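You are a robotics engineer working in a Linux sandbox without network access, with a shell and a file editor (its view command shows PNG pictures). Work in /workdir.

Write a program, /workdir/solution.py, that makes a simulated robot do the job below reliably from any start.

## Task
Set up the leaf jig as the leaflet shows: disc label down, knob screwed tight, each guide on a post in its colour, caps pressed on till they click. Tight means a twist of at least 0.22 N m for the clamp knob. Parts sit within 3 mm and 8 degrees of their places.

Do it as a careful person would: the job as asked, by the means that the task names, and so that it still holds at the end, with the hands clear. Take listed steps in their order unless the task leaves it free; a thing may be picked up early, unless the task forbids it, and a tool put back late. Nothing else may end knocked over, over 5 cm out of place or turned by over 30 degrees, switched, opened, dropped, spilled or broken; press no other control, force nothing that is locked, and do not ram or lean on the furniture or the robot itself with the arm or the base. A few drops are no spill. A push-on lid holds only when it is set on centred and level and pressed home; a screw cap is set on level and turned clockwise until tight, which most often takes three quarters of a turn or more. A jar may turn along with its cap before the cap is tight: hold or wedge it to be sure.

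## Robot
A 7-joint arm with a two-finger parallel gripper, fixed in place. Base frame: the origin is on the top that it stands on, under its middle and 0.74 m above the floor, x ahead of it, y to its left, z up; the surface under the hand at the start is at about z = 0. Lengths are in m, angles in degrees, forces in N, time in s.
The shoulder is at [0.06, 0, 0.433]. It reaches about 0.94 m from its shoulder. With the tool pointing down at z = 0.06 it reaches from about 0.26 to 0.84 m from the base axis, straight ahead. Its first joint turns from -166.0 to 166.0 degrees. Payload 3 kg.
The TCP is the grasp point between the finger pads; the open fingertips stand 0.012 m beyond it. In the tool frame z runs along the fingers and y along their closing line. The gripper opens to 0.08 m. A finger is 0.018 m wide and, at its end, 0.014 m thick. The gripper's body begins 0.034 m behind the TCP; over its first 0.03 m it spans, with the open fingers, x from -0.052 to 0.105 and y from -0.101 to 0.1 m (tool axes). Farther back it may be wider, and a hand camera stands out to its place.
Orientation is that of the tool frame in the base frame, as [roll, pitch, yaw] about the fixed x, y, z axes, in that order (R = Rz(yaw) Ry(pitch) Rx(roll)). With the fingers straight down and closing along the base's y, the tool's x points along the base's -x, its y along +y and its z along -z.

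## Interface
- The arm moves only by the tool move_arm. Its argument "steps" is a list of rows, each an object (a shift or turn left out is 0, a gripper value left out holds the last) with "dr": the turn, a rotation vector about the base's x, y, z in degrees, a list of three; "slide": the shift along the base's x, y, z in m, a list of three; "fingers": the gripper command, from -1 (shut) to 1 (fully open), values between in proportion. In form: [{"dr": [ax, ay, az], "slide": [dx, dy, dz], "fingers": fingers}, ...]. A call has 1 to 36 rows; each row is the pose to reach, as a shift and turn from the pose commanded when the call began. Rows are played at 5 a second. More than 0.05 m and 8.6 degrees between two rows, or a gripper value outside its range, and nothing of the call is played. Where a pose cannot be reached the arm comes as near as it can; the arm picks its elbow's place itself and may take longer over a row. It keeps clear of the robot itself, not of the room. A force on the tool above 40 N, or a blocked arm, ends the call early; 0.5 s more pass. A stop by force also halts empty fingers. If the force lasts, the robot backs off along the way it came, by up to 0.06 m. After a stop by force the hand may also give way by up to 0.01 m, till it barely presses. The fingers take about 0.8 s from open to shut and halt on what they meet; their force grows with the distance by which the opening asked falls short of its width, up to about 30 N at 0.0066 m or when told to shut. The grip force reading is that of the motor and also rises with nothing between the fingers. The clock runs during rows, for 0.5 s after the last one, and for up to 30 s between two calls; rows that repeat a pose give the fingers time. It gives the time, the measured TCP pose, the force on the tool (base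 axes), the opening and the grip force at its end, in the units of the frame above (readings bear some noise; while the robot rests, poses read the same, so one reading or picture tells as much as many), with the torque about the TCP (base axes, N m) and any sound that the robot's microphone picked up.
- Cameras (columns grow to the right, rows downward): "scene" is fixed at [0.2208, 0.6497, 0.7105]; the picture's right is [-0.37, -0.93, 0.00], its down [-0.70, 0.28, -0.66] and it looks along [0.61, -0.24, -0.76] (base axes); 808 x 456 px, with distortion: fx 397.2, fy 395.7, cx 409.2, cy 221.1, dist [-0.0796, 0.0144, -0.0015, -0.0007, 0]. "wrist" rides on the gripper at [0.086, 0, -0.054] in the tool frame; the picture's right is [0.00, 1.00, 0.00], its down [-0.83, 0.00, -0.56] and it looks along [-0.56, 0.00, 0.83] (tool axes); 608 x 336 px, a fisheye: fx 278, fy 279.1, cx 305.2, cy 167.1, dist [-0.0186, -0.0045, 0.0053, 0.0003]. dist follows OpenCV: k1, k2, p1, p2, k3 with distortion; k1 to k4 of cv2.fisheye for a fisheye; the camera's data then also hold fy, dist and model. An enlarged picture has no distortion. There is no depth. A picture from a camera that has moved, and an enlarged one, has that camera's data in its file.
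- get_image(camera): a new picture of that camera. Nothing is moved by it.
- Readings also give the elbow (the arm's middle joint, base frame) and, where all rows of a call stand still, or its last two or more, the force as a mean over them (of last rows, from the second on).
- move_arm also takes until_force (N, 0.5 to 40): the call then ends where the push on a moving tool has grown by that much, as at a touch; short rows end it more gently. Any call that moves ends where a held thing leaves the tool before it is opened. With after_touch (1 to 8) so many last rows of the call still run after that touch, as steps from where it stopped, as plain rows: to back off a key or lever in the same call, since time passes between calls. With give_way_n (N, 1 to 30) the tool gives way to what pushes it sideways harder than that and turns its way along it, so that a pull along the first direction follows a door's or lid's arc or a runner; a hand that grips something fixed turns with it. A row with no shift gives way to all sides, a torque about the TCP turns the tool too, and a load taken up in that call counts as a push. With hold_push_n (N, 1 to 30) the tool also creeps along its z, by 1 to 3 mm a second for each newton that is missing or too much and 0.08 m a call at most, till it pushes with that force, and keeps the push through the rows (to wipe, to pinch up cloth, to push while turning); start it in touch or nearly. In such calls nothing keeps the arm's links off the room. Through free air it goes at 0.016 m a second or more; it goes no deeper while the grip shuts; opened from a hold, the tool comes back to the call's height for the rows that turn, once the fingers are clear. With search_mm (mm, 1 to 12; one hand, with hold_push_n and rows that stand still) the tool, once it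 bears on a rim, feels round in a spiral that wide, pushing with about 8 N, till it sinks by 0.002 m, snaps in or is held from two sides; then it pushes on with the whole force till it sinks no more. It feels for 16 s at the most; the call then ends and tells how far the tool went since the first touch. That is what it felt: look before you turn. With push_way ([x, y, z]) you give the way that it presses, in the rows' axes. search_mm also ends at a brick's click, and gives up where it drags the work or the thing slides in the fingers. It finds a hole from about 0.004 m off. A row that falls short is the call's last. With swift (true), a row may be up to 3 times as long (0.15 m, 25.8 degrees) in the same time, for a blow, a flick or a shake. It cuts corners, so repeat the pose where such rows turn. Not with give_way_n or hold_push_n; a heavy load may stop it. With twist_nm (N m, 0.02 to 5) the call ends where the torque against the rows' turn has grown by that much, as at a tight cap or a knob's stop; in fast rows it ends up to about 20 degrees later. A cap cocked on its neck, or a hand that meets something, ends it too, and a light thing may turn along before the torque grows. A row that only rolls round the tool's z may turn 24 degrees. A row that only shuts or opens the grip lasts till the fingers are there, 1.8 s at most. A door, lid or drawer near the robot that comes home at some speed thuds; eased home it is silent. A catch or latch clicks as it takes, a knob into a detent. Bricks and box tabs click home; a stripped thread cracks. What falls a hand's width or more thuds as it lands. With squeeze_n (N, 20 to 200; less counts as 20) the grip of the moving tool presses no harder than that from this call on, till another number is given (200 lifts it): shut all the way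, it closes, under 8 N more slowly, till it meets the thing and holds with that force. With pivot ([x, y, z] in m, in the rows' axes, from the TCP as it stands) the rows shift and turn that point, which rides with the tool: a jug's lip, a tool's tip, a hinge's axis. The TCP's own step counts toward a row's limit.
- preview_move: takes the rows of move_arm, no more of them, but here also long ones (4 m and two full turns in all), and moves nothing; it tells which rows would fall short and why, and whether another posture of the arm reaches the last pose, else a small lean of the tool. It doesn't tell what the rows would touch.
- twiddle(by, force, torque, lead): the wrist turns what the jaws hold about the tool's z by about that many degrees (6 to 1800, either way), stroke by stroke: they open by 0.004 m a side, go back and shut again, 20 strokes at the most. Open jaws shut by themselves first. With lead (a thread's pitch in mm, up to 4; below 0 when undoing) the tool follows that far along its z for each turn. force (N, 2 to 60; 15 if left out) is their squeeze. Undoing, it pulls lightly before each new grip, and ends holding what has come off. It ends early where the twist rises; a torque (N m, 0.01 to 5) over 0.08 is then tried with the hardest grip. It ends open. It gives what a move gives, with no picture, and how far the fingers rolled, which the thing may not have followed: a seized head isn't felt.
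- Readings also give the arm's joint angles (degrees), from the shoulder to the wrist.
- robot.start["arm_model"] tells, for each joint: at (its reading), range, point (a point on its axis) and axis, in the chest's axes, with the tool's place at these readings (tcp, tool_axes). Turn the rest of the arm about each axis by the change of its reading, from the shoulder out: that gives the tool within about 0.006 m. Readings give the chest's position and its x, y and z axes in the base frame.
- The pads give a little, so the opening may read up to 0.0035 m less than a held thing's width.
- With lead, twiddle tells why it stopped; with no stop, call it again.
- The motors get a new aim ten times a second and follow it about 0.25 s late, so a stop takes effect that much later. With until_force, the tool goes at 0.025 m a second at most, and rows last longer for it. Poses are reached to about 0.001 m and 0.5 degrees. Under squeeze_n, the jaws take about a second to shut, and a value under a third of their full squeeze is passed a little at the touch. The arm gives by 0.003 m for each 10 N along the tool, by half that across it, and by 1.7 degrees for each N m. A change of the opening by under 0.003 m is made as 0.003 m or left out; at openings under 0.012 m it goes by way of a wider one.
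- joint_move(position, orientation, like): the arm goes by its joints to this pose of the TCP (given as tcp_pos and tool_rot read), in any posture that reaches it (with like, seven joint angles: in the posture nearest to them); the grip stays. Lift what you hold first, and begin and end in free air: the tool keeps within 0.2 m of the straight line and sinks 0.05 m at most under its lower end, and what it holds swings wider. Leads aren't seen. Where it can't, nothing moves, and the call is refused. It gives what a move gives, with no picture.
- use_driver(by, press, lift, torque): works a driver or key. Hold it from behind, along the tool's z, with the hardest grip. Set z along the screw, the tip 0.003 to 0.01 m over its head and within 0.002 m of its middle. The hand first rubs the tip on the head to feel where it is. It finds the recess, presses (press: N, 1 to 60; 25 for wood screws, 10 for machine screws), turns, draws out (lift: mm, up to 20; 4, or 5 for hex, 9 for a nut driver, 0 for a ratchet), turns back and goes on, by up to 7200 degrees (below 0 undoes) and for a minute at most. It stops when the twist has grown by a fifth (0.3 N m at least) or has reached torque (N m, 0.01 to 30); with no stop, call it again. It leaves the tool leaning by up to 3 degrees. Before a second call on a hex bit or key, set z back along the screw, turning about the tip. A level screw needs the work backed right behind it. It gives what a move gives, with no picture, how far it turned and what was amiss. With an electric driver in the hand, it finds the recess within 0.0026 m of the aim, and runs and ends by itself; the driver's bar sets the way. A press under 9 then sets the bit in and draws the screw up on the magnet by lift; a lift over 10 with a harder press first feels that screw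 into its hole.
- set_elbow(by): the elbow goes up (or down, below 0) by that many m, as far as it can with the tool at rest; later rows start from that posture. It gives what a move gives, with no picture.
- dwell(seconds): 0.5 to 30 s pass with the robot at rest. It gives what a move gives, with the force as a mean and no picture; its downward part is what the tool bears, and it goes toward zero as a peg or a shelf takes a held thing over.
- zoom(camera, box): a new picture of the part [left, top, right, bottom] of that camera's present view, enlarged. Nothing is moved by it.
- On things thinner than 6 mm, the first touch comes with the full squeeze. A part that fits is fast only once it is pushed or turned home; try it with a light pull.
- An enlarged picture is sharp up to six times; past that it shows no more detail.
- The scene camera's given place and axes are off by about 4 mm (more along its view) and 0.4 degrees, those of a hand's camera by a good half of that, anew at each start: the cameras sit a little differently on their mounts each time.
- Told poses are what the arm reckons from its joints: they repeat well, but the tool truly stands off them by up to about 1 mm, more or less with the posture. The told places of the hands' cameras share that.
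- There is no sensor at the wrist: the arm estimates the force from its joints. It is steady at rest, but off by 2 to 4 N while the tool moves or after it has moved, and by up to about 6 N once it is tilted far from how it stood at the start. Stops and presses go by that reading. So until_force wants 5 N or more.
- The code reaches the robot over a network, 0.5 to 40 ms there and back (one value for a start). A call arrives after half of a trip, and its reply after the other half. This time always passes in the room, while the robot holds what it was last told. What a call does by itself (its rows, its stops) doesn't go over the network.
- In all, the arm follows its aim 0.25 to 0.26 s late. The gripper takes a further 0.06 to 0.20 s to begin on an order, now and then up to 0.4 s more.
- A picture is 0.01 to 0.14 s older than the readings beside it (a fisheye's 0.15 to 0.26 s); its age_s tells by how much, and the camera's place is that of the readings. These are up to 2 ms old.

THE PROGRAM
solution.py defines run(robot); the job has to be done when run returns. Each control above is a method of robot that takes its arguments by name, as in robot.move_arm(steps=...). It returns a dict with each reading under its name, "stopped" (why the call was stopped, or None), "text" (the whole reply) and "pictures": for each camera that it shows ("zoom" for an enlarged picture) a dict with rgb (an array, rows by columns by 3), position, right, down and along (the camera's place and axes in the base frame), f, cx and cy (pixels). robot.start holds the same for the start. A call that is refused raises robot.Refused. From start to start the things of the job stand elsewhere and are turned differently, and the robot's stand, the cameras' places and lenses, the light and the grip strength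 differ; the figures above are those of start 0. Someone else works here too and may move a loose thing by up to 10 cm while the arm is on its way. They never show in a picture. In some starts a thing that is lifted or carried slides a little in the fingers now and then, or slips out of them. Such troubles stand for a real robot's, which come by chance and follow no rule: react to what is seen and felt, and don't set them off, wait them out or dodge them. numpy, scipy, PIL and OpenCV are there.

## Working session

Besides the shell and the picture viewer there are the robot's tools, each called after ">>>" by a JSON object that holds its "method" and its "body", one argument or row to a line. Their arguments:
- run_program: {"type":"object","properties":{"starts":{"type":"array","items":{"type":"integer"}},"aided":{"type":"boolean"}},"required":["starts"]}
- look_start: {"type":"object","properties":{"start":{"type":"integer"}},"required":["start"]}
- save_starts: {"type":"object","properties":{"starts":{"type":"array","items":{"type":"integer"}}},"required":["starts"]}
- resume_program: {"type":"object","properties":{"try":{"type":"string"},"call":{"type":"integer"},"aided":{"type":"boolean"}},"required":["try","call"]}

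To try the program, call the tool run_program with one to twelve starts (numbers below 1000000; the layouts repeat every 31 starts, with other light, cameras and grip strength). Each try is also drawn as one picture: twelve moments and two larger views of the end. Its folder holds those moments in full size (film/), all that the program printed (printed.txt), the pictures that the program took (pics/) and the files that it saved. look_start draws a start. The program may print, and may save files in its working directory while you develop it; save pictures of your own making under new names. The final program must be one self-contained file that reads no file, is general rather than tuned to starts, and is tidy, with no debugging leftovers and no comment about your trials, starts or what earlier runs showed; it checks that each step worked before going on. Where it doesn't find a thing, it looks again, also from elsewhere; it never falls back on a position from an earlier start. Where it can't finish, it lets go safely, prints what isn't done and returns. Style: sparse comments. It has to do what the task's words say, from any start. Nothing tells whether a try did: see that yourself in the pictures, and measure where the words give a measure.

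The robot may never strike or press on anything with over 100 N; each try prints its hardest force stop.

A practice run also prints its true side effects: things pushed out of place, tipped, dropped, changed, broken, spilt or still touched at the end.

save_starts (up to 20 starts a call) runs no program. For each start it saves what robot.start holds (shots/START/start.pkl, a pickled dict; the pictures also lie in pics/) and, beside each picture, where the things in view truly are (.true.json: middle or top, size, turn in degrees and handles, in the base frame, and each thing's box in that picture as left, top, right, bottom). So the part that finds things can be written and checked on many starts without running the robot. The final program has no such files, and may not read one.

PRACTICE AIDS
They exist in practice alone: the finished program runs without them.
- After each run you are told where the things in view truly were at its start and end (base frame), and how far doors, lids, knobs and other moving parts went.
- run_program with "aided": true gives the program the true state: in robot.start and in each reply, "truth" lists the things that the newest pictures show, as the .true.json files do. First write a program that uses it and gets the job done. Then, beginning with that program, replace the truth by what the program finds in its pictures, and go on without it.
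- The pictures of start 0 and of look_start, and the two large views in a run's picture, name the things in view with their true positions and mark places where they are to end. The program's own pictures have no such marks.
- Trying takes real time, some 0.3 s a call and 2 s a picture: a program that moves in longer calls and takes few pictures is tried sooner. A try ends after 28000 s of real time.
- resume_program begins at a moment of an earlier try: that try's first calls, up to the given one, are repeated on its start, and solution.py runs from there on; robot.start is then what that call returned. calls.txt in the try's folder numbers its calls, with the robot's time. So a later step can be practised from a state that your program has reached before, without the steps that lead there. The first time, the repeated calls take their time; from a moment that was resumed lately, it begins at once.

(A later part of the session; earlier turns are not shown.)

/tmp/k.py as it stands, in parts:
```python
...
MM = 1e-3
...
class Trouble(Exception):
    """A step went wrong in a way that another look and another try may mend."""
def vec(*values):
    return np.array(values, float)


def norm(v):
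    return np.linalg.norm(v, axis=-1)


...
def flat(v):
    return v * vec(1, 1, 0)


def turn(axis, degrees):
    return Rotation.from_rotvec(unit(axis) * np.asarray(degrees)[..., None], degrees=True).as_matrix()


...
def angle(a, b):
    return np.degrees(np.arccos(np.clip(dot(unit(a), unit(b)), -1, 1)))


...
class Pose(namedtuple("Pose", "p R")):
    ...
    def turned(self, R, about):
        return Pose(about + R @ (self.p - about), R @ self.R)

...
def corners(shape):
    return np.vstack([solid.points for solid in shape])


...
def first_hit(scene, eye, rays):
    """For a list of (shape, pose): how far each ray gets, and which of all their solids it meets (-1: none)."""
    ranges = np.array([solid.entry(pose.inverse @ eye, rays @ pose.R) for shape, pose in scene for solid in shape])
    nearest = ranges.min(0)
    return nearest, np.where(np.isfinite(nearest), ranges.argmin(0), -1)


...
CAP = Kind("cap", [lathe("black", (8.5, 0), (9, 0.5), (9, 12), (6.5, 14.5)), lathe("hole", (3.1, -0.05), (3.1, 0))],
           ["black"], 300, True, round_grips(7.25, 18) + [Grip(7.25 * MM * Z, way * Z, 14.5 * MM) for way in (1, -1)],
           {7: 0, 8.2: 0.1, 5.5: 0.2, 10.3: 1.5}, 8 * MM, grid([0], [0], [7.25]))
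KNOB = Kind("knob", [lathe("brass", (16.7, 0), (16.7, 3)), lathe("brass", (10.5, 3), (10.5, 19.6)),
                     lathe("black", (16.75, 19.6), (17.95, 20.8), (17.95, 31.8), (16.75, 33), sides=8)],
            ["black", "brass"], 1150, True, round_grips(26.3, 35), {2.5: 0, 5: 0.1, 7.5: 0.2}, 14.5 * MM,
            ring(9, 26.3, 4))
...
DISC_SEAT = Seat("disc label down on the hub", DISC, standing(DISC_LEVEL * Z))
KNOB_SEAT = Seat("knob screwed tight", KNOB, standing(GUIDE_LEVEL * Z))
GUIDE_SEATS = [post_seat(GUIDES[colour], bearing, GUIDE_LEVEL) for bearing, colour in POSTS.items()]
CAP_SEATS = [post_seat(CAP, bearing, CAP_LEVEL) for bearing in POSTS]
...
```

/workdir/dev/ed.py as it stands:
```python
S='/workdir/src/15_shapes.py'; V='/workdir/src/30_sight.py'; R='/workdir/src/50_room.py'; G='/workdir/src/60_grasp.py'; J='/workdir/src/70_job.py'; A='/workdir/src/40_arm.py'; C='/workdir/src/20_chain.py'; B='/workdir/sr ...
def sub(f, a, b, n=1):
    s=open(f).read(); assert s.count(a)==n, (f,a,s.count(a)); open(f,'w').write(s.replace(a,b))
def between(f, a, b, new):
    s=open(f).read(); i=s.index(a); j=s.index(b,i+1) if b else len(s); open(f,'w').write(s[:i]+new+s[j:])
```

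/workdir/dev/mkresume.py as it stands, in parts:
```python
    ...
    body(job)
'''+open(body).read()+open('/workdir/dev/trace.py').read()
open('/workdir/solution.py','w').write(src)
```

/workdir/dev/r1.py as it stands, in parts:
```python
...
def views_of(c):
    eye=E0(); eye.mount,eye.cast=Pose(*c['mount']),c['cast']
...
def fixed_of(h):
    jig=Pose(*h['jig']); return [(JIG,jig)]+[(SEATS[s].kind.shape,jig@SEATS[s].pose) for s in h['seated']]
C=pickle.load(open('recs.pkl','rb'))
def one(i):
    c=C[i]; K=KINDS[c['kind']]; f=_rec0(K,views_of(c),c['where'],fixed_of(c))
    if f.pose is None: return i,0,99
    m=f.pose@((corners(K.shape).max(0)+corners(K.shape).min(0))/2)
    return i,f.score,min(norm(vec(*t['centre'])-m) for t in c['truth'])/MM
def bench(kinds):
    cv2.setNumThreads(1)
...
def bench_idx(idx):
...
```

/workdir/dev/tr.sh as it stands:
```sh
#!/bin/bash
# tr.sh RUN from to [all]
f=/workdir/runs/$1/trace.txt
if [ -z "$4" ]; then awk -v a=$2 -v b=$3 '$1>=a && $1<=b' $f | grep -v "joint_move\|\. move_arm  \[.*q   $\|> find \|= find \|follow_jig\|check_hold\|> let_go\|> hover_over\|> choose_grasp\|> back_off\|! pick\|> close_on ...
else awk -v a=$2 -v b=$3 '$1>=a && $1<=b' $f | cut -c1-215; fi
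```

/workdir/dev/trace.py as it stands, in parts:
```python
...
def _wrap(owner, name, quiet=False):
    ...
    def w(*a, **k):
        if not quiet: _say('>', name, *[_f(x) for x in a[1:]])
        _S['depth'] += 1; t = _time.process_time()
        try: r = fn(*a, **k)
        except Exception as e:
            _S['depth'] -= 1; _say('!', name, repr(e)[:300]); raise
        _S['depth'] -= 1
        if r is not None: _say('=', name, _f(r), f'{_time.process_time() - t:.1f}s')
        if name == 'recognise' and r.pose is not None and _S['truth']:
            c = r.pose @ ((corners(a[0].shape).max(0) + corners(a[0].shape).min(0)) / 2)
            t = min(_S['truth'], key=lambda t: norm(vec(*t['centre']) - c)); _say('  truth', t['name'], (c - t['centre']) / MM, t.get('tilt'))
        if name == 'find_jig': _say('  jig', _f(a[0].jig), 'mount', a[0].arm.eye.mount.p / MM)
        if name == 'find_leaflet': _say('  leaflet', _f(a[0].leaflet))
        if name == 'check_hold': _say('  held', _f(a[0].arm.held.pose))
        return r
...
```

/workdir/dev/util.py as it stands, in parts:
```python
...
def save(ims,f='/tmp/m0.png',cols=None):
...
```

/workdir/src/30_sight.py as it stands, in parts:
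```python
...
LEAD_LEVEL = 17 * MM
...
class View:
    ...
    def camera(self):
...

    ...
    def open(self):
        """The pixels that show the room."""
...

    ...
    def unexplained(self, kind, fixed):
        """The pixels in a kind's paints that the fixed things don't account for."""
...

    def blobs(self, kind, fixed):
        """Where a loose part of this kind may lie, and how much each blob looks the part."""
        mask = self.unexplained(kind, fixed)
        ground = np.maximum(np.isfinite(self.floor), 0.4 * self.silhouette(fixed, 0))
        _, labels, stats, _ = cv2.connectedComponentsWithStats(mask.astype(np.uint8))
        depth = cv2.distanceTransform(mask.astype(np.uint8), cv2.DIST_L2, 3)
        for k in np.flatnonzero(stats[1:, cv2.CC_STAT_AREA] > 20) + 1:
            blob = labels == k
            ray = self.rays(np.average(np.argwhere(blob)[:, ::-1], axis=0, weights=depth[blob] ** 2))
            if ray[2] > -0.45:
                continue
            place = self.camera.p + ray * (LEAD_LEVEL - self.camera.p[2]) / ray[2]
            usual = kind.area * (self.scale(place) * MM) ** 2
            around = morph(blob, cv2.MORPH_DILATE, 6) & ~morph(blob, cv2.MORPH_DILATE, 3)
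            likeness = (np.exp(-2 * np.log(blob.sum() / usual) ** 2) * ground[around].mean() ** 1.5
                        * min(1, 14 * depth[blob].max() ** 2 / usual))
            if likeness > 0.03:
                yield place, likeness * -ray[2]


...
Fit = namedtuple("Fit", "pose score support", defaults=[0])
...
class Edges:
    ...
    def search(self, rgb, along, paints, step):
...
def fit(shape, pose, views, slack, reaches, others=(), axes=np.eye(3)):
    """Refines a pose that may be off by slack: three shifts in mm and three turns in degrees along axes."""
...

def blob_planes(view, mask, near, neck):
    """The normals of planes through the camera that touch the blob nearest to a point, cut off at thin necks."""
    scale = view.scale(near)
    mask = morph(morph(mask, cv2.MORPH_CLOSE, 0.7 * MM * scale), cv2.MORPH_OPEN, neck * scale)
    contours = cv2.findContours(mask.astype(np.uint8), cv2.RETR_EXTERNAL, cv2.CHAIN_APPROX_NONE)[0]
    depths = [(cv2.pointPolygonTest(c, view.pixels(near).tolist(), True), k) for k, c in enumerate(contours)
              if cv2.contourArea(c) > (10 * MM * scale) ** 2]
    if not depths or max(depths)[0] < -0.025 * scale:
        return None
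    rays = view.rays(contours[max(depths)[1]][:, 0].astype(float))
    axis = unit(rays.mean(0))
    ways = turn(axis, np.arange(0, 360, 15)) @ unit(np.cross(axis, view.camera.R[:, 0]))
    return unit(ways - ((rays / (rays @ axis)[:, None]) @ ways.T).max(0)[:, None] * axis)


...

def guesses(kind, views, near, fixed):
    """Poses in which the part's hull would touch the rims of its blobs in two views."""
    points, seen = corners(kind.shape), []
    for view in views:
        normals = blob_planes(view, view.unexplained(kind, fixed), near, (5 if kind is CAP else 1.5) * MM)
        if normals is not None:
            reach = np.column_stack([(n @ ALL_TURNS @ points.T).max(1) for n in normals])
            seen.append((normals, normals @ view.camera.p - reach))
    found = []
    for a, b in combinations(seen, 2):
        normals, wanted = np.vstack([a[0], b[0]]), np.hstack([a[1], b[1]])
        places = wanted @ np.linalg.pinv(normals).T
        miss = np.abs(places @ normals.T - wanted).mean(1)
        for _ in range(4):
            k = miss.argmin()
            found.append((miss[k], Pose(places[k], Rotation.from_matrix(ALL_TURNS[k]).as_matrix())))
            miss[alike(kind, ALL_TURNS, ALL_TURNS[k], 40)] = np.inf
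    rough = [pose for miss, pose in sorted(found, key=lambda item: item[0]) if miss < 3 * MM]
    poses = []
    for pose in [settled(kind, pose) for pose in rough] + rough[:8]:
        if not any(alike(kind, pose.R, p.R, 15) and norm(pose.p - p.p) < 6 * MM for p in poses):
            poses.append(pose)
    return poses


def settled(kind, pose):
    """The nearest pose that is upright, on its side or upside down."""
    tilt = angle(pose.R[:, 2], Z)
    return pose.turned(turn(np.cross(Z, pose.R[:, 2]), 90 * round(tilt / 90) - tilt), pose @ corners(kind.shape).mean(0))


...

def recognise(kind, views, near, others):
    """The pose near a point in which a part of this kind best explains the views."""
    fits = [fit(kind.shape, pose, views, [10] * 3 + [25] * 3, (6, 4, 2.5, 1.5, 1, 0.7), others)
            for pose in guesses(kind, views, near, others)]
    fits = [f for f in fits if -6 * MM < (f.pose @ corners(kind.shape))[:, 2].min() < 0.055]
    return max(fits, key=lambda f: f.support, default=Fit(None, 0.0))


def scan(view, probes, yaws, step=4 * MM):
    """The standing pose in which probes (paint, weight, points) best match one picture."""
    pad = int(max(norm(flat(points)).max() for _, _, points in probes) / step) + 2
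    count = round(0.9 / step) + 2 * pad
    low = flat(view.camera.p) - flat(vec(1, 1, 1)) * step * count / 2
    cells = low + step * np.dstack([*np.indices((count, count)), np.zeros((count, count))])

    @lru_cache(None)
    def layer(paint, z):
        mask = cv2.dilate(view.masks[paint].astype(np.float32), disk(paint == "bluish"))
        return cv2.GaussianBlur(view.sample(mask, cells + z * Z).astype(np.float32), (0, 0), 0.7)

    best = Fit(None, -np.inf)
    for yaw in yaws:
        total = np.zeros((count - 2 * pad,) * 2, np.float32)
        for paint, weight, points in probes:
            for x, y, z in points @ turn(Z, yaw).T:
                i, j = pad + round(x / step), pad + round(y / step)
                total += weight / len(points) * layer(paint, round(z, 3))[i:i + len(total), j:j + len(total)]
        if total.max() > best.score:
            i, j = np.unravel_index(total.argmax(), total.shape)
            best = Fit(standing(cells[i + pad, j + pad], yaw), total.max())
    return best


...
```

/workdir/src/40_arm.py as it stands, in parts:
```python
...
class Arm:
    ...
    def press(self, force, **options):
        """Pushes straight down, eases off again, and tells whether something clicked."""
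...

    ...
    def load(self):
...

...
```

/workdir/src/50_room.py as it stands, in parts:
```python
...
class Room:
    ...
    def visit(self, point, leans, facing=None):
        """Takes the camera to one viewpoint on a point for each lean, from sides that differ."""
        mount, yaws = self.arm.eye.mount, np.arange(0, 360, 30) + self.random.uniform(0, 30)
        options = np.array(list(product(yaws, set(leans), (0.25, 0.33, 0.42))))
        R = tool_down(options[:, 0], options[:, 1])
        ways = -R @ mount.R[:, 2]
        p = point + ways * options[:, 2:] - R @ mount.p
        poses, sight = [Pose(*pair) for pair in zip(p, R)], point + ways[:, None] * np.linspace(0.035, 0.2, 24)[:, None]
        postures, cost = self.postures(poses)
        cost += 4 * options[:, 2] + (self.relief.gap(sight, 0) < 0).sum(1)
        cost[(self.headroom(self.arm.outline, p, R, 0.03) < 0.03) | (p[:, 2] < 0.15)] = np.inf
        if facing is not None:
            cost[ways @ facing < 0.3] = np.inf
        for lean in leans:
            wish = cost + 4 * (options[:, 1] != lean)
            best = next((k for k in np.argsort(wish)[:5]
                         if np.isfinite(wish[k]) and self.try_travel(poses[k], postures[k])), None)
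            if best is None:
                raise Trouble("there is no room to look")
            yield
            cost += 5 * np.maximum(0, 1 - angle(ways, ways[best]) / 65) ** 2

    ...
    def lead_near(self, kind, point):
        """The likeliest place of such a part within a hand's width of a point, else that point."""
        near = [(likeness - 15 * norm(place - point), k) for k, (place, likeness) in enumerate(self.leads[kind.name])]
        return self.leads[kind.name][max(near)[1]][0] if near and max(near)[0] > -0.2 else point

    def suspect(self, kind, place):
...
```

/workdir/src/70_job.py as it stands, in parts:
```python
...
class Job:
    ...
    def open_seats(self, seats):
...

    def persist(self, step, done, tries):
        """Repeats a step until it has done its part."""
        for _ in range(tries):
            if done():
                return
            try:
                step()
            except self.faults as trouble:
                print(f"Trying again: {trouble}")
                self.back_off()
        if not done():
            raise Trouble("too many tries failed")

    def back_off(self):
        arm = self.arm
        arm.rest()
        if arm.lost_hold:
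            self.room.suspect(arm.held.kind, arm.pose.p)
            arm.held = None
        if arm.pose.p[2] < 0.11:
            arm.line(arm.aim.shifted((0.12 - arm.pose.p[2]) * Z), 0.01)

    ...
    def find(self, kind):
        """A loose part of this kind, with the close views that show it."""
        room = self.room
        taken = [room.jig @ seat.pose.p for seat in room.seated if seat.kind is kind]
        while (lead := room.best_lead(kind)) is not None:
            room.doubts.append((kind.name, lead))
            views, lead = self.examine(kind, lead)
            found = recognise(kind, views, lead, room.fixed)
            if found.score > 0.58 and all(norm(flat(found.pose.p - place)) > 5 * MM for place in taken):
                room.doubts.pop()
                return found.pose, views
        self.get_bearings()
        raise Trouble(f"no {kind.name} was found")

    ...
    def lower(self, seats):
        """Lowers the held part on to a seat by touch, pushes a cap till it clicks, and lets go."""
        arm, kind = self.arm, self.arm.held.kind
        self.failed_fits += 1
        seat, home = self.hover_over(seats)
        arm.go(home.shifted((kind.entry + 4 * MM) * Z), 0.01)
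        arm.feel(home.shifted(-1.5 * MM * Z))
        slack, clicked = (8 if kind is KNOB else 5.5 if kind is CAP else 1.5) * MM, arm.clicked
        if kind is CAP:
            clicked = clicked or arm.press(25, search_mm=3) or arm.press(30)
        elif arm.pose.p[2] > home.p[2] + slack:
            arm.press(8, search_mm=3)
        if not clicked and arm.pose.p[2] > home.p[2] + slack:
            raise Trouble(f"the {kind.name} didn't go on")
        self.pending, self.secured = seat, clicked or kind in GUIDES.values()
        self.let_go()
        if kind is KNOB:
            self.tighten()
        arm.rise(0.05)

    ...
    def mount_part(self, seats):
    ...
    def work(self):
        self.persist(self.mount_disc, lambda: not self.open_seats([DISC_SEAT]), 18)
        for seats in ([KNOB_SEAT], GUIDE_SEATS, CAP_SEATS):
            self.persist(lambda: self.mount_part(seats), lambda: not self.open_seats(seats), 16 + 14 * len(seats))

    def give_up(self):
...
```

View /tmp/m0.png

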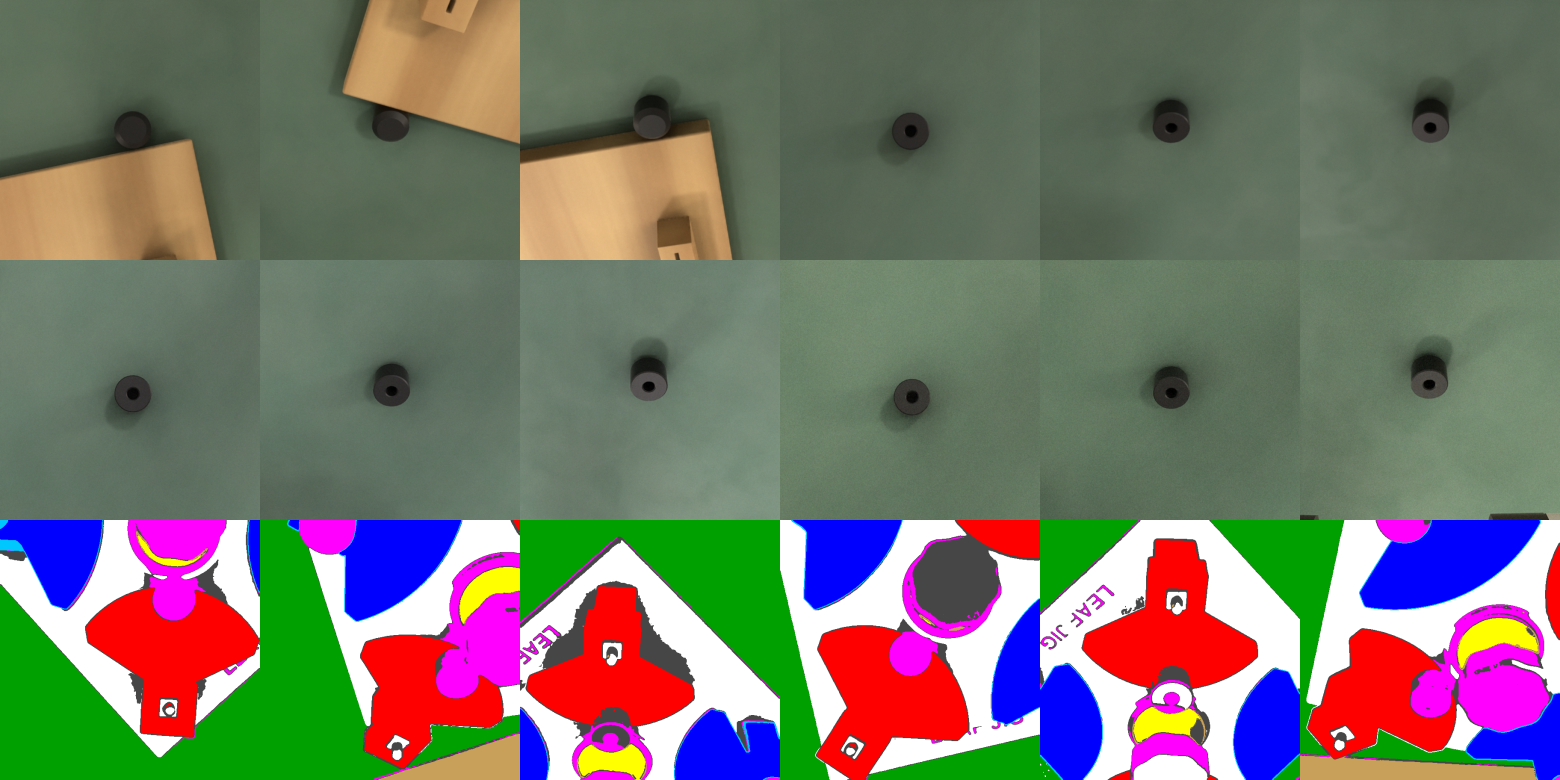

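```bash
cd /workdir/dev; cat > e.py <<'E'
exec(open('ed.py').read())
sub(V,'''            place = self.camera.p + ray * (LEAD_LEVEL - self.camera.p[2]) / ray[2]
''','''            on_fixed = first_hit(fixed, self.camera.p, ray[None])[0][0] - 8 * MM
            place = self.camera.p + ray * min(on_fixed, (LEAD_LEVEL - self.camera.p[2]) / ray[2])
''')
sub(R,'''        near = [(likeness - 15 * norm(place - point), k) for k, (place, likeness) in enumerate(self.leads[kind.name])]
        return self.leads[kind.name][max(near)[1]][0] if near and max(near)[0] > -0.2 else point
''','''        near = [(likeness - 15 * norm(flat(place - point)), place) for place, likeness in self.leads[kind.name]]
        return max([(-0.2, point), *near], key=lambda lead: lead[0])[1]
''')
E
python e.py; cat > q.py <<'E'
exec(open('r1.py').read())
bench(['cap'])
E
time OMP_NUM_THREADS=1 OPENBLAS_NUM_THREADS=1 timeout 570 python q.py
```

```text
330 cases; missed 33 wrong 4
184:114/738 0.98 19; 406:134/720 0.94 11; 446:136/723 0.96 12; 479:138/870 0.00 99; 481:138/957 0.00 99; 483:138/1222 0.00 99; 484:138/1290 0.00 99; 486:138/1376 0.00 99; 488:138/1537 0.00 99; 489:138/1553 0.00 99; 490:138/1569 0.00 99; 491:138/1677 0.00 99; 496:138/2061 0.00 99; 497:138/2237 0.00 99; 498:138/2309 0.00 99; 499:138/2471 0.00 99; 500:138/2538 0.00 99; 501:138/2574 0.00 99; 502:138/2767 0.00 99; 503:138/2801 0.00 99; 505:138/2996 0.00 99; 507:138/3190 0.00 99; 508:138/3279 0.00 99; 509:138/3352 0.00 99; 510:138/3478 0.00 99; 512:138/3571 0.00 99; 513:138/3603 0.00 99; 514:138/3710 0.00 99; 573:143/678 0.00 99; 574:143/824 0.00 99; 575:143/945 0.00 99; 576:143/1108 0.00 99; 577:143/1233 0.00 99; 578:143/1359 0.00 99; 579:143/1445 0.00 99; 587:144/482 0.56 2; 606:145/548 0.91 26
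real	3m52.314s
user	7m31.268s
sys	0m1.145s
```

```bash
cd /workdir/dev; cat > q.py <<'E'
exec(open('r1.py').read())
bench(['knob','red guide','blue guide'])
E
time OMP_NUM_THREADS=1 OPENBLAS_NUM_THREADS=1 timeout 575 python q.py
```

```text
283 cases; missed 0 wrong 0

real	3m16.489s
user	6m18.550s
sys	0m1.786s
```

```bash
cd /workdir/dev; cat > q.py <<'E'
exec(open('r1.py').read())
ims=[]
for i in (573,510,479,483):
  c=C[i]; print(c['where']/MM,[t['centre'] for t in c['near']])
  for v in views_of(c):
    im=np.clip(v.rgb*1.5,0,255).astype(np.uint8); ims+= [cv2.resize(im,(260,260),interpolation=cv2.INTER_AREA)]
  for v in views_of(c):
    im=np.clip(v.rgb*1.5,0,255).astype(np.uint8); im[v.unexplained(CAP,fixed_of(c))]=(255,0,255); ims+= [cv2.resize(im,(260,260),interpolation=cv2.INTER_AREA)]
save(ims,cols=6)
E
python q.py
```

```text
[851.6 397.3  17. ] [[0.852, 0.396, 0.009]]
[533.9 166.   17. ] [[0.532, 0.161, 0.049]]
[553.5 182.4  17. ] [[0.54, 0.154, 0.046]]
[571.9 163.9  17. ] [[0.54, 0.154, 0.046]]
```

View /tmp/m0.png

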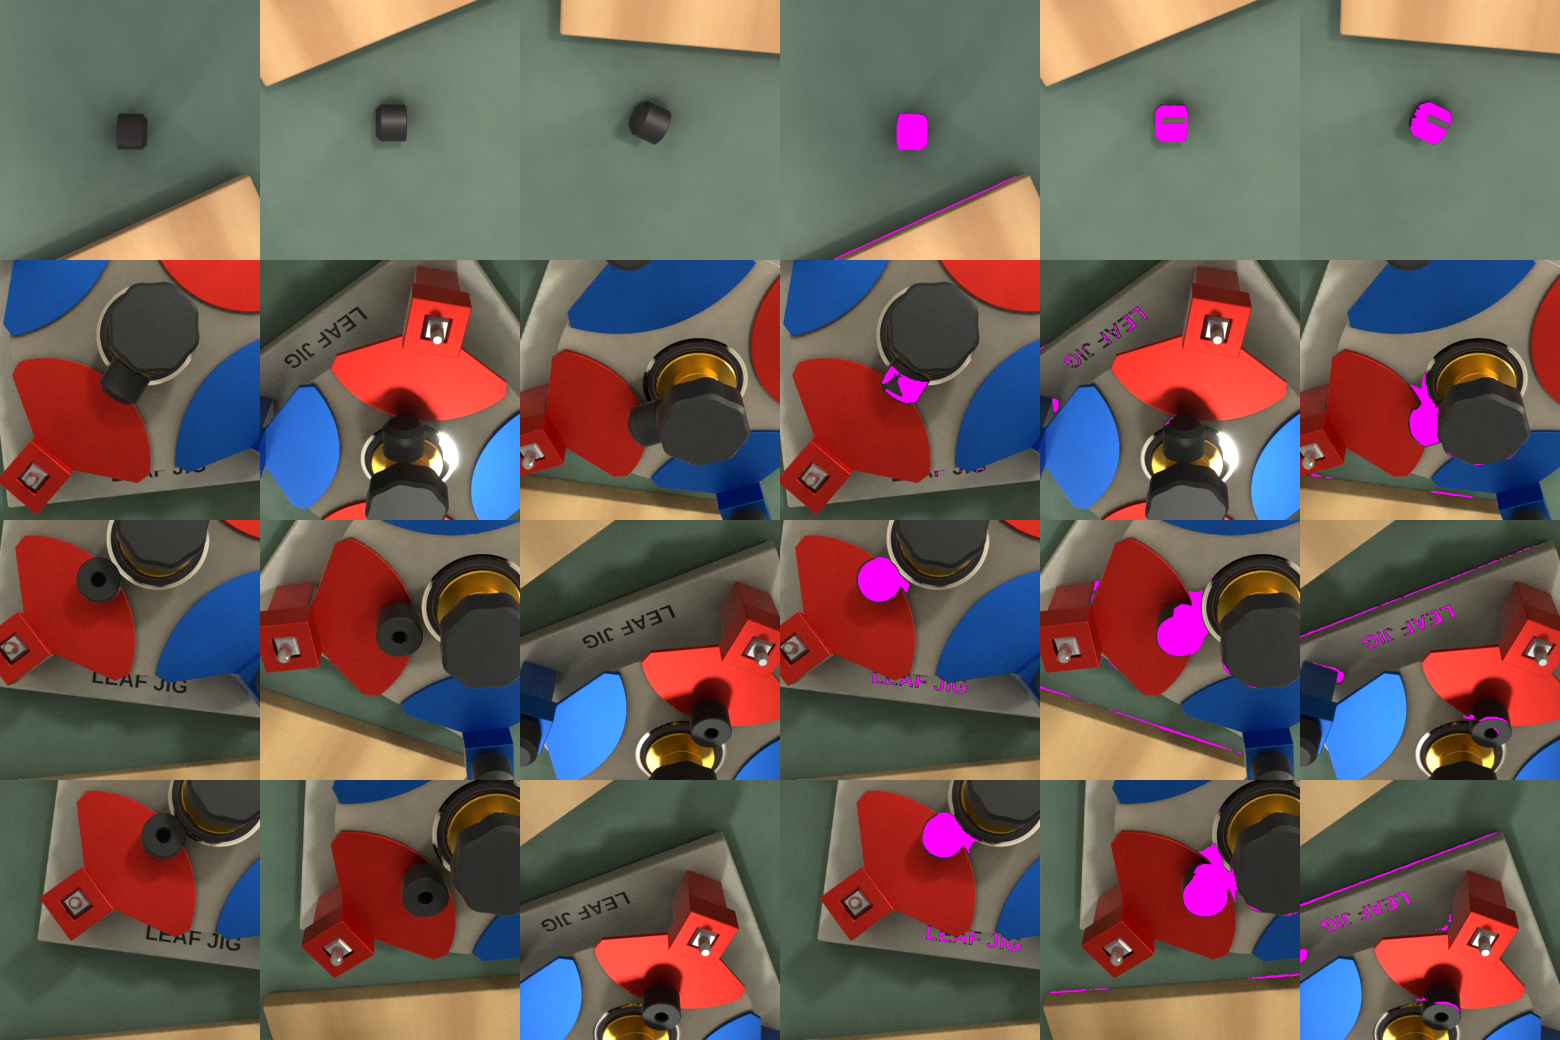

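```bash
cd /workdir/dev; cat > e.py <<'E'
exec(open('ed.py').read())
sub(V,'''def guesses(kind, views, near, fixed):''','''def guesses(kind, views, near, fixed, neck):''')
sub(V,'''near, (5 if kind is CAP else 1.5) * MM)''','''near, neck)''')
between(V,'def recognise(','def scan(','''def recognise(kind, views, near, fixed):
    """The pose near a point in which a part of this kind best explains the views, or None."""
    for neck in (1.5 * MM, 5 * MM):
        fits = [fit(kind.shape, pose, views, [10] * 3 + [25] * 3, (6, 4, 2.5, 1.5, 1, 0.7), fixed)
                for pose in guesses(kind, views, near, fixed, neck)]
        fits = [f for f in fits if -6 * MM < (f.pose @ corners(kind.shape))[:, 2].min() < 0.055]
        best = max(fits, key=lambda f: f.support, default=Fit(None, 0.0))
        if best.score > 0.58:
            return best.pose
    return None


''')
sub(J,'''            found = recognise(kind, views, lead, room.fixed)
            if found.score > 0.58 and all(norm(flat(found.pose.p - place)) > 5 * MM for place in taken):
                room.doubts.pop()
                return found.pose, views
''','''            pose = recognise(kind, views, lead, room.fixed)
            if pose and all(norm(flat(pose.p - place)) > 5 * MM for place in taken):
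                room.doubts.pop()
                return pose, views
''')
sub(V,'''    tilt = angle(pose.R[:, 2], Z)
    return pose.turned(turn(np.cross(Z, pose.R[:, 2]), 90 * round(tilt / 90) - tilt), pose @ corners(kind.shape).mean(0))
''','''    tilt, middle = angle(pose.R[:, 2], Z), pose @ corners(kind.shape).mean(0)
    return pose.turned(turn(np.cross(Z, pose.R[:, 2]), 90 * round(tilt / 90) - tilt), middle)
''')
sub('/workdir/dev/trace.py',"""if name == 'recognise' and r.pose is not None and _S['truth']:
            c = r.pose @""","""if name == 'recognise' and r is not None and _S['truth']:
            c = r @""")
sub('/workdir/dev/r1.py',"""    if f.pose is None: return i,0,99""","""    if f is None: return i,0,99
    f=Fit(f,1.0)""")
E
cat ed.py; python e.py; grep -n -A3 "^def scan" ../src/30_sight.py; cat > q.py <<'E'
exec(open('r1.py').read())
bench_idx([*range(477,492),587,595,510,573,574,575])
E
time OMP_NUM_THREADS=1 OPENBLAS_NUM_THREADS=1 timeout 570 python q.py
```

```text
S='/workdir/src/15_shapes.py'; V='/workdir/src/30_sight.py'; R='/workdir/src/50_room.py'; G='/workdir/src/60_grasp.py'; J='/workdir/src/70_job.py'; A='/workdir/src/40_arm.py'; C='/workdir/src/20_chain.py'; B='/workdir/src/10_base.py'
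def sub(f, a, b, n=1):
    s=open(f).read(); assert s.count(a)==n, (f,a,s.count(a)); open(f,'w').write(s.replace(a,b))
def between(f, a, b, new):
    s=open(f).read(); i=s.index(a); j=s.index(b,i+1) if b else len(s); open(f,'w').write(s[:i]+new+s[j:])
332:def scan(view, probes, yaws, step=4 * MM):
333-    """The standing pose in which probes (paint, weight, points) best match one picture."""
334-    pad = int(max(norm(flat(points)).max() for _, _, points in probes) / step) + 2
335-    count = round(0.9 / step) + 2 * pad
477:138/750 1.00 1; 478:138/768 1.00 1; 479:138/870 0.00 99; 480:138/941 1.00 3; 481:138/957 0.00 99; 482:138/1206 1.00 1; 483:138/1222 0.00 99; 484:138/1290 1.00 3; 485:138/1306 1.00 1; 486:138/1376 0.00 99; 487:138/1502 1.00 1; 488:138/1537 0.00 99; 489:138/1553 1.00 3; 490:138/1569 0.00 99; 491:138/1677 0.00 99; 587:144/482 0.00 99; 595:144/949 1.00 1; 510:138/3478 1.00 1; 573:143/678 1.00 2; 574:143/824 1.00 2; 575:143/945 1.00 2
real	0m13.445s
user	0m25.533s
sys	0m0.200s
```

```bash
cd /workdir/dev; cat > q.py <<'E'
import pickle,numpy as np
rec=pickle.load(open('/workdir/runs/038_start143/replies.pkl','rb'))
seen=[]
for n,r in enumerate(rec):
    r=r if n==0 else r[2]
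    if isinstance(r,str): continue
    for t in r.get('truth') or []:
        if 'cap' in t['name']:
            c=np.array(t['centre'])
            if not any(np.linalg.norm(c-s)<0.006 for s in seen): seen.append(c); print(n,t['centre'],t.get('tilt'))
    if n>700: break
E
python q.py; grep -n "! \|> set_down\|> lower\|> drag" ../runs/038_start143/trace.txt | cut -c1-170 | head -30; cat ../runs/038_start143/printed.txt | head -20
```

```text
0 [0.792, 0.418, 0.009] 88
0 [0.699, 0.293, 0.019] 0
0 [0.364, -0.06, 0.019] 0
0 [0.45, -0.028, 0.019] 0
385 [0.364, -0.059, 0.064] 0
388 [0.364, -0.059, 0.093] 0
389 [0.455, 0.225, 0.093] 0
393 [0.455, 0.225, 0.07] 0
394 [0.455, 0.224, 0.059] 0
426 [0.852, 0.396, 0.009] 88
475 [0.45, -0.027, 0.064] 0
478 [0.45, -0.028, 0.092] 0
479 [0.528, 0.11, 0.143] 1
480 [0.547, 0.283, 0.093] 0
484 [0.547, 0.284, 0.071] 0
485 [0.547, 0.284, 0.059] 0
521 [0.698, 0.293, 0.064] 0
524 [0.699, 0.293, 0.093] 0
525 [0.625, 0.208, 0.143] 0
526 [0.516, 0.132, 0.093] 0
530 [0.515, 0.132, 0.071] 0
531 [0.515, 0.133, 0.059] 0
125: 145 > lower [knob screwed tight]
207: 206 > lower [red guide on red post 1,red guide on red post 2]
265: 250 > lower [blue guide on blue post 1,blue guide on blue post 2]
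323: 294 > lower [red guide on red post 2]
382: 339 > lower [blue guide on blue post 2]
444: 387 > lower [cap on red post 1,cap on blue post 1,cap on red post 2,cap on blue post 2]
494: 428 ! pick Trouble('the cap is no longer where it was')
536: 477 > lower [cap on red post 1,cap on red post 2,cap on blue post 2]
593: 523 > lower [cap on red post 2,cap on blue post 2]
637: 557  ! plan Trouble('there is no clear way to the cap')
638: 557 ! pick Trouble('there is no clear way to the cap')
711: 678  ! plan Trouble('there is no clear way to the cap')
712: 678 ! pick Trouble('there is no clear way to the cap')
786: 805  ! find Trouble('no cap was found')
787: 805 ! pick Trouble('no cap was found')
806: 824  ! plan Trouble('there is no clear way to the cap')
807: 824 ! pick Trouble('there is no clear way to the cap')
880: 945  ! plan Trouble('there is no clear way to the cap')
881: 945 ! pick Trouble('there is no clear way to the cap')
968:1089  ! find Trouble('no cap was found')
969:1089 ! pick Trouble('no cap was found')
988:1108  ! plan Trouble('there is no clear way to the cap')
989:1108 ! pick Trouble('there is no clear way to the cap')
1069:1233  ! plan Trouble('there is no clear way to the cap')
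1070:1233 ! pick Trouble('there is no clear way to the cap')
1130:1338  ! find Trouble('no cap was found')
1131:1338 ! pick Trouble('no cap was found')
1152:1359  ! plan Trouble('there is no clear way to the cap')
1153:1359 ! pick Trouble('there is no clear way to the cap')
1207:1445  ! plan Trouble('there is no clear way to the cap')
Trying again: the cap is no longer where it was
Trying again: there is no clear way to the cap
Trying again: there is no clear way to the cap
Trying again: no cap was found
Trying again: there is no clear way to the cap
Trying again: there is no clear way to the cap
Trying again: no cap was found
Trying again: there is no clear way to the cap
Trying again: there is no clear way to the cap
Trying again: no cap was found
Trying again: there is no clear way to the cap
Trying again: there is no clear way to the cap
Trying again: no cap was found
^^^^^^
SystemError: dev abort

calls 1684 wall 2111 cpu 216
```

```bash
cd /workdir/dev; grep -h "Trying" ../runs/0{28,36,38}_*/printed.txt | sed 's/(stopped in row [0-9]*/(/' | cut -c1-110 | sort | uniq -c | sort -rn; n=$(grep -m1 "not seen in place" ../runs/038_start144/trace.txt | awk '{print $1}'); ./tr.sh 038_start144 $((n-28)) $n all | grep -v joint_move | cut -c1-190
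```

```text
     18 Trying again: there is no clear way
     15 Trying again: there is no clear way to the cap
     14 Trying again: no cap was found
     13 Trying again: the arm didn't get there (it fell short)
     12 Trying again: the disc wasn't found in its rack
      8 Trying again: the cap is no longer where it was
      8 Trying again: the arm didn't get there (: the held thing left the tool; the commanded pose is now the measured
      3 Trying again: the arm didn't get there (the held thing left the tool; the commanded pose is now the measured o
      3 Trying again: not seen in place: cap on red post 2
      2 Trying again: the cap didn't go on
      1 Trying again: the red guide is no longer where it was
      1 Trying again: the knob is no longer where it was
      1 Trying again: the disc didn't go over the spindle
      1 Trying again: the blue guide didn't go on
      1 Trying again: not seen in place: disc label down on the hub
 551   . move_arm  [ 70.5 501.7  61.3] F [ 0.2 -1.   1.4] w 0.0309 0.0 q   
 552   . move_arm {'until_force': 7} [ 71.3 502.   16.8] F [-0.7 -1.5  1.9] w 0.0309 0.2 q   
 553   . move_arm  [ 71.3 502.   16.8] F [-0.7 -1.4  1.9] w 0.0167 33.0 q   
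 554  . move_arm  [ 70.7 502.1  61.7] F [ 0.4 -1.2 -0.1] w 0.0167 33.0 q   
 556  > check_hold V
 556     fit Fit(<[ 69.2 500.3  46.1] tilt 0.3@117 x@116.7> s=1.00 sup=68) moved [-1.3 -1.4 -1.2] [ 1.1 -1.  -1. ]
 556  = check_hold 0.0023 0.0s
 556    held <[-1.9  0.  15.5] tilt 178.5@179 x@-69.0>
 556 > lower [cap on blue post 1,cap on red post 2]
 556  > hover_over [cap on blue post 1,cap on red post 2]
 557   . move_arm  [ 71.  501.5  99.7] F [0.7 0.1 1.1] w 0.0167 32.6 q   
 560   . move_arm {'until_force': 12} [322.  314.3 100.8] F [-0.1 -1.2  0.3] w 0.0167 32.6 q   
 561   . move_arm {'until_force': 12} [320.5 313.7  99.7] F [ 1.3 -1.5  1.5] w 0.0167 32.4 q   
 563   > check_hold V
 563      fit Fit(<[318.  314.2  84.2] tilt 0.9@145 x@54.2> s=0.93 sup=63) moved [-0.2  0.1 -0.3] [-0.1 -0.9 -0.5]
 563   = check_hold 0.0003 0.0s
 563     held <[-2.   0.  15.8] tilt 177.6@178 x@-68.5>
 563      fit Fit(<[264.5 369.4   0.3] tilt 0.0@-139 x@134.7> s=0.88 sup=72) moved [ 0.3 -0.2  0. ] [-0. -0.  0.]
 563   = follow_jig 0.0004 0.1s
 563  = hover_over [cap on red post 2,<[321.4 313.9  67.2] tilt 177.6@168 x@-13.8>] 0.2s
 564  . move_arm  [321.1 313.7  79.4] F [ 0.7 -0.5  2. ] w 0.0167 33.1 q   
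 565  . move_arm {'until_force': 7} [321.2 313.8  75.6] F [-0.3 -0.7  2. ] w 0.0167 33.8 q  stopped in row 3: the force on the tool changed by as much as was asked; the commanded pose now li
 566  . move_arm {'hold_push_n': 25, 'search_mm': 3} [324.3 314.   75.3] F [-2.5  0.2  8.7] w 0.0167 33.1 q   {'the tool went since the first touch': [0.003, 0.0003, -0.0001]}
 567  . move_arm {'hold_push_n': 30} [327.9 313.5  68.6] F [ 6.2 -2.8 15.5] w 0.0167 33.1 q   
 568  . move_arm  [327.5 313.1  68.9] F [ 7.1 -1.6  7.3] w 0.0167 33.2 q   
 568  > let_go
 569   . move_arm  [327.5 312.7  69. ] F [-0.3  0.1  0.5] w 0.0306 0.1 q   
 570  . move_arm  [324.3 312.2 116.6] F [ 0.4 -0.5  0.2] w 0.0306 0.1 q   
 571  . move_arm  [327.2 313.1 118.4] F [ 0.  -0.9  0.8] w 0.0306 0.0 q   
 571 > finish
 571  > height_over cap on red post 2
 579      fit Fit(<[264.4 369.6   0.3] tilt 0.0@-141 x@134.7> s=0.91 sup=190) moved [-0.1  0.2  0. ] [ 0. -0.  0.]
 579   = follow_jig 0.0002 0.1s
 579     fit Fit(<[322.  314.   55.1] tilt 1.8@73 x@128.1> s=0.23 sup=-216) moved [ 3.3 -0.8  3.6] [-1.7  0.4 -6.6]
 579     fit Fit(<[322.5 313.7  56.6] tilt 2.1@63 x@142.7> s=0.26 sup=-194) moved [ 3.8 -1.   0. ] [-1.8  1.1  8. ]
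 579 ! finish Trouble('not seen in place: cap on red post 2')
 579 > back_off
```

```bash
cd /workdir/dev; cat > q.py <<'E'
import pickle,numpy as np,glob,re,os
rec=pickle.load(open('/workdir/runs/038_start144/replies.pkl','rb'))
print(rec[566][2]['text'][:700])
print([(t['name'],t['centre'],t.get('tilt')) for t in rec[563][2]['truth'] if 'cap' in t['name'] or 'jig' in t['name']])
rows=[]
for d in sorted(glob.glob('/workdir/runs/02[8]_*')+glob.glob('/workdir/runs/03[68]_*')):
    L=open(d+'/trace.txt').read().split('\n')
    for i,l in enumerate(L):
        if '= hover_over [cap' in l:
            home=np.array(list(map(float,re.search(r'<\[([^\]]*)\]',l)[1].split())))
            s=''; ok=False
            for x in L[i+1:i+12]:
                if 'let_go' in x or '! lower' in x: break
                if 'until_force' in x or 'hold_push' in x:
                    p=np.array(list(map(float,re.search(r'\} \[([^\]]*)\]',x)[1].split())))-home
                    s+=f" | {'feel' if 'until' in x else 'srch' if 'search' in x else 'p30'} {np.hypot(*p[:2]):.1f} z{p[2]:.1f} {'SNAP' if 'snap' in x else ''}"
            rows.append((os.path.basename(d),l[:4],s))
print(len(rows),sum('p30' not in r[2] and 'SNAP' in r[2] for r in rows))
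for r in rows:
    if 'p30' in r[2] or 'SNAP' not in r[2]: print(*r)
print(); [print(*r) for r in rows[:8]]
E
python q.py
```

```text
t: 903.6
tcp_pos: [0.3243, 0.314, 0.0753]
tool_rot: [179.7, 2.5, -13.7]
ft_force: [-2.5, 0.2, 8.7]
mean force: [-0.27, -1.32, 9.15]
wrist_torque: [0.34, 0.01, 0.03]
width: 0.0167
gripper_force: 33.1
joint angles: [42.7, 30.3, 4.8, 147.5, -5.6, 3.8, -113.9]
elbow: [0.225, 0.1609, 0.664]
joints allow a turn about the tool's z of: [290.0, -140.0]
the tool went since the first touch: [0.003, 0.0003, -0.0001]
chest position: [-0.0, 0.0001, 0.4331]
chest axes: [[1.0, 0.0, 0.0001], [0.0, 1.0, 0.0001], [-0.0001, -0.0001, 1.0]]
[('leaf jig base', [0.265, 0.37, 0.029], 0), ('black post cap', [0.341, 0.682, 0.007], 0), ('black post cap', [0.319, 0.424, 0.058], 0), ('black post cap', [0.21, 0.424, 0.058], 0), ('black post cap', [0.319, 0.314, 0.091], 180), ('jig knob board', [0.272, 0.168, 0.006], 0), ('leaf jig leaflet', [0.538, 0.293, 0.133], 0), ('jig disc board', [0.273, 0.57, 0.016], 0)]
134 123
028_start112  450  | feel 0.2 z1.3  | srch 0.5 z1.7  | p30 0.6 z-2.4 
028_start114  755  | feel 0.1 z10.0  | srch 2.5 z9.9  | p30 6.4 z5.3 
028_start114  766  | feel 0.3 z10.0  | srch 2.7 z9.5  | p30 6.0 z6.3 
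028_start115  445  | feel 0.2 z1.1  | srch 0.7 z1.0  | p30 0.3 z-0.3 SNAP
028_start115  546  | feel 0.6 z1.1  | srch 0.9 z1.0  | p30 0.7 z-0.4 SNAP
028_start121  439  | feel 0.3 z0.9  | srch 0.7 z0.3  | p30 0.7 z-3.0 SNAP
028_start121  582  | feel 0.4 z1.2  | srch 0.5 z1.3  | p30 0.4 z0.0 SNAP
038_start138  679  | feel 1.1 z12.2  | srch 7.5 z5.7  | p30 7.2 z5.2 
038_start138 1959  | feel 0.0 z13.2  | srch 5.5 z6.6  | p30 5.7 z5.2 
038_start140  655  | feel 0.5 z1.0  | srch 0.2 z0.3  | p30 0.4 z-2.5 SNAP
038_start144  563  | feel 0.2 z8.4  | srch 2.9 z8.1  | p30 6.5 z1.4 

028_start112  404  | feel 0.7 z2.6  | srch 1.8 z0.2 SNAP
028_start112  450  | feel 0.2 z1.3  | srch 0.5 z1.7  | p30 0.6 z-2.4 
028_start112  593  | feel 0.2 z1.1  | srch 0.5 z-0.1 SNAP
028_start112  641  | feel 0.4 z1.6  | srch 0.4 z0.1 SNAP
028_start113  401  | feel 0.4 z1.2  | srch 0.3 z-0.1 SNAP
028_start113  451  | feel 0.2 z1.2  | srch 0.8 z0.1 SNAP
028_start113  583  | feel 0.4 z1.4  | srch 0.4 z0.1 SNAP
028_start113  632  | feel 0.1 z1.4  | srch 0.5 z0.0 SNAP
```

```bash
cd /workdir/dev; cat > q.py <<'E'
import pickle,numpy as np,glob,re,os
n=0
for d in sorted(glob.glob('/workdir/runs/02[08]_*')+glob.glob('/workdir/runs/03[68]_*')):
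    L=open(d+'/trace.txt').read().split('\n')
    for i,l in enumerate(L):
        m=re.search(r'= recognise Fit\(<.*tilt ([\d.]+)@.* s=([\d.]+) sup=(-?\d+)',l)
        if m and float(m[2])>0.58 and 'truth' in L[i+1]:
            t=float(L[i+1].split()[-1]); n+=1
            if abs(t-float(m[1]))>15: print(os.path.basename(d),l[:4],m[1],m[2],m[3],L[i+1][10:])
print(n)
E
python q.py
```

```text
020_start103  178 179.6 0.91 450 ruth clamp knob [ 25.1 -61.   -6. ] 45
020_start106  184 179.7 0.92 418 ruth clamp knob [-14.1 -73.2  -6.2] 42
028_start114  738 1.2 0.99 501 ruth black post cap [18.5  4.1 -1.3] 128
028_start114  961 179.1 0.95 186 ruth black post cap [ 0.5 -0.  -2.5] 0
036_start134  176 179.8 0.88 434 ruth clamp knob [ 33.9 -51.7  -6.5] 45
036_start134  194 179.8 0.91 445 ruth clamp knob [ 34.1 -51.6  -6.6] 45
036_start134  720 179.5 0.94 529 ruth black post cap [  0.  -10.5  -2. ] 127
038_start136  723 179.4 0.96 561 ruth black post cap [ -5.1 -10.6  -2.6] 120
038_start138  818 178.9 0.95 221 ruth black post cap [ 0.1 -0.7 -1.7] 0
038_start138 1486 178.7 0.89 142 ruth black post cap [ 0.3 -0.2 -3. ] 0
038_start138 2130 175.8 0.96 217 ruth black post cap [ 0.2 -1.2 -1.8] 0
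038_start138 3370 174.6 0.82 167 ruth black post cap [-0.4 -0.9 -1.9] 0
038_start138 3478 14.3 0.61 41 ruth black post cap [-0.8  0.2  2.1] 98
038_start143  732 179.5 0.98 220 ruth black post cap [-0.5  0.5 -1.7] 0
038_start143 1050 177.0 0.88 136 ruth black post cap [-0.7 -0.3 -3.6] 0
038_start143 1198 179.8 0.90 211 ruth black post cap [-0.5  0.2 -1.4] 0
038_start143 1250 179.2 0.90 140 ruth black post cap [ 0.1  0.  -1.9] 0
038_start143 1599 178.3 0.86 135 ruth black post cap [ 0.2 -0.  -1.7] 0
038_start144  503 74.9 0.66 74 ruth black post cap [0.6 2.2 0.5] 90
038_start144  544 1.4 0.99 514 ruth black post cap [-0.3  0.4  2.7] 180
038_start144  789 179.1 0.91 186 ruth black post cap [ 0.3  0.3 -1.6] 0
038_start145  548 178.4 0.91 485 ruth black post cap [  0.1 -25.5  -4.1] 51
605
```

```bash
cd /workdir/dev; cat > e.py <<'E'
exec(open('ed.py').read())
between(V,'def recognise(','def scan(','''def recognise(kind, views, near, fixed):
    """The pose near a point in which a part of this kind best explains the views, or None."""
    def best_of(poses, *rivals):
        fits = [fit(kind.shape, pose, views, [10] * 3 + [25] * 3, (6, 4, 2.5, 1.5, 1, 0.7), fixed) for pose in poses]
        fits = [f for f in fits if -6 * MM < (f.pose @ corners(kind.shape))[:, 2].min() < 0.055]
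        return max([*fits, *rivals], key=lambda f: f.support, default=Fit(None, 0.0))

    for neck in (1.5 * MM, 5 * MM):
        best = best_of(guesses(kind, views, near, fixed, neck))
        if best.pose and kind is CAP:
            best = best_of([best.pose.turned(turn(best.pose.R[:, 0], 180), best.pose @ kind.grips[0].middle)], best)
        if best.score > 0.58:
            return best.pose
    return None


''')
sub(J,'''        slack, clicked = (8 if kind is KNOB else 5.5 if kind is CAP else 1.5) * MM, arm.clicked
        if kind is CAP:
            clicked = clicked or arm.press(25, search_mm=3) or arm.press(30)
        elif arm.pose.p[2] > home.p[2] + slack:
            arm.press(8, search_mm=3)
        if not clicked and arm.pose.p[2] > home.p[2] + slack:
''','''        started, clicked = home.p[2] + (8 if kind is KNOB else 5 if kind is CAP else 1.5) * MM, arm.clicked
        if kind is CAP:
            clicked = clicked or arm.press(25, search_mm=3) or (arm.pose.p[2] < started and arm.press(30))
        elif arm.pose.p[2] > started:
            arm.press(8, search_mm=3)
        if not clicked and arm.pose.p[2] > started:
''')
between(J,'    def persist(','    def back_off(','''    def persist(self, step, seats):
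        """Repeats a step until these seats are filled, as long as each is filled within a fair number of tries."""
        while count := len(self.open_seats(seats)):
            tries = 0
            while len(self.open_seats(seats)) == count:
                if tries > 40:
                    raise Trouble("too many tries failed")
                try:
                    tries += 1
                    step()
                except self.faults as trouble:
                    tries += 2
                    print(f"Trying again: {trouble}")
                    self.back_off()

''')
sub(J,'''        self.persist(self.mount_disc, lambda: not self.open_seats([DISC_SEAT]), 18)
        for seats in ([KNOB_SEAT], GUIDE_SEATS, CAP_SEATS):
            self.persist(lambda: self.mount_part(seats), lambda: not self.open_seats(seats), 16 + 14 * len(seats))
''','''        self.persist(self.mount_disc, [DISC_SEAT])
        for seats in ([KNOB_SEAT], GUIDE_SEATS, CAP_SEATS):
            self.persist(lambda: self.mount_part(seats), seats)
''')
sub(R,'''        poses, sight = [Pose(*pair) for pair in zip(p, R)], point + ways[:, None] * np.linspace(0.035, 0.2, 24)[:, None]
''','''        poses = [Pose(*pair) for pair in zip(p, R)]
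        sight = point + ways[:, None] * np.linspace(0.035, 0.2, 24)[:, None]
''')
sub('/workdir/dev/r1.py',"    return i,f.score,min(","    t=min(c['truth'],key=lambda t:norm(vec(*t['centre'])-m)); dt=abs(t['tilt']-angle(f.pose.R[:,2],Z))\n    return i,f.score,dt if dt>25 else min(")
E
python e.py; cat > q.py <<'E'
exec(open('r1.py').read())
bench(['cap'])
E
time OMP_NUM_THREADS=1 OPENBLAS_NUM_THREADS=1 timeout 575 python q.py
```

```text
330 cases; missed 20 wrong 9
184:114/738 1.00 127; 406:134/720 1.00 52; 445:136/683 1.00 178; 446:136/723 1.00 59; 479:138/870 0.00 99; 480:138/941 1.00 175; 481:138/957 0.00 99; 483:138/1222 0.00 99; 484:138/1290 1.00 174; 486:138/1376 0.00 99; 488:138/1537 0.00 99; 489:138/1553 1.00 176; 490:138/1569 0.00 99; 491:138/1677 0.00 99; 496:138/2061 0.00 99; 497:138/2237 0.00 99; 498:138/2309 0.00 99; 499:138/2471 0.00 99; 500:138/2538 0.00 99; 501:138/2574 0.00 99; 503:138/2801 0.00 99; 505:138/2996 0.00 99; 507:138/3190 0.00 99; 509:138/3352 0.00 99; 513:138/3603 0.00 99; 514:138/3710 0.00 99; 587:144/482 0.00 99; 589:144/544 1.00 179; 606:145/548 1.00 127
real	4m6.608s
user	8m4.550s
sys	0m1.095s
```

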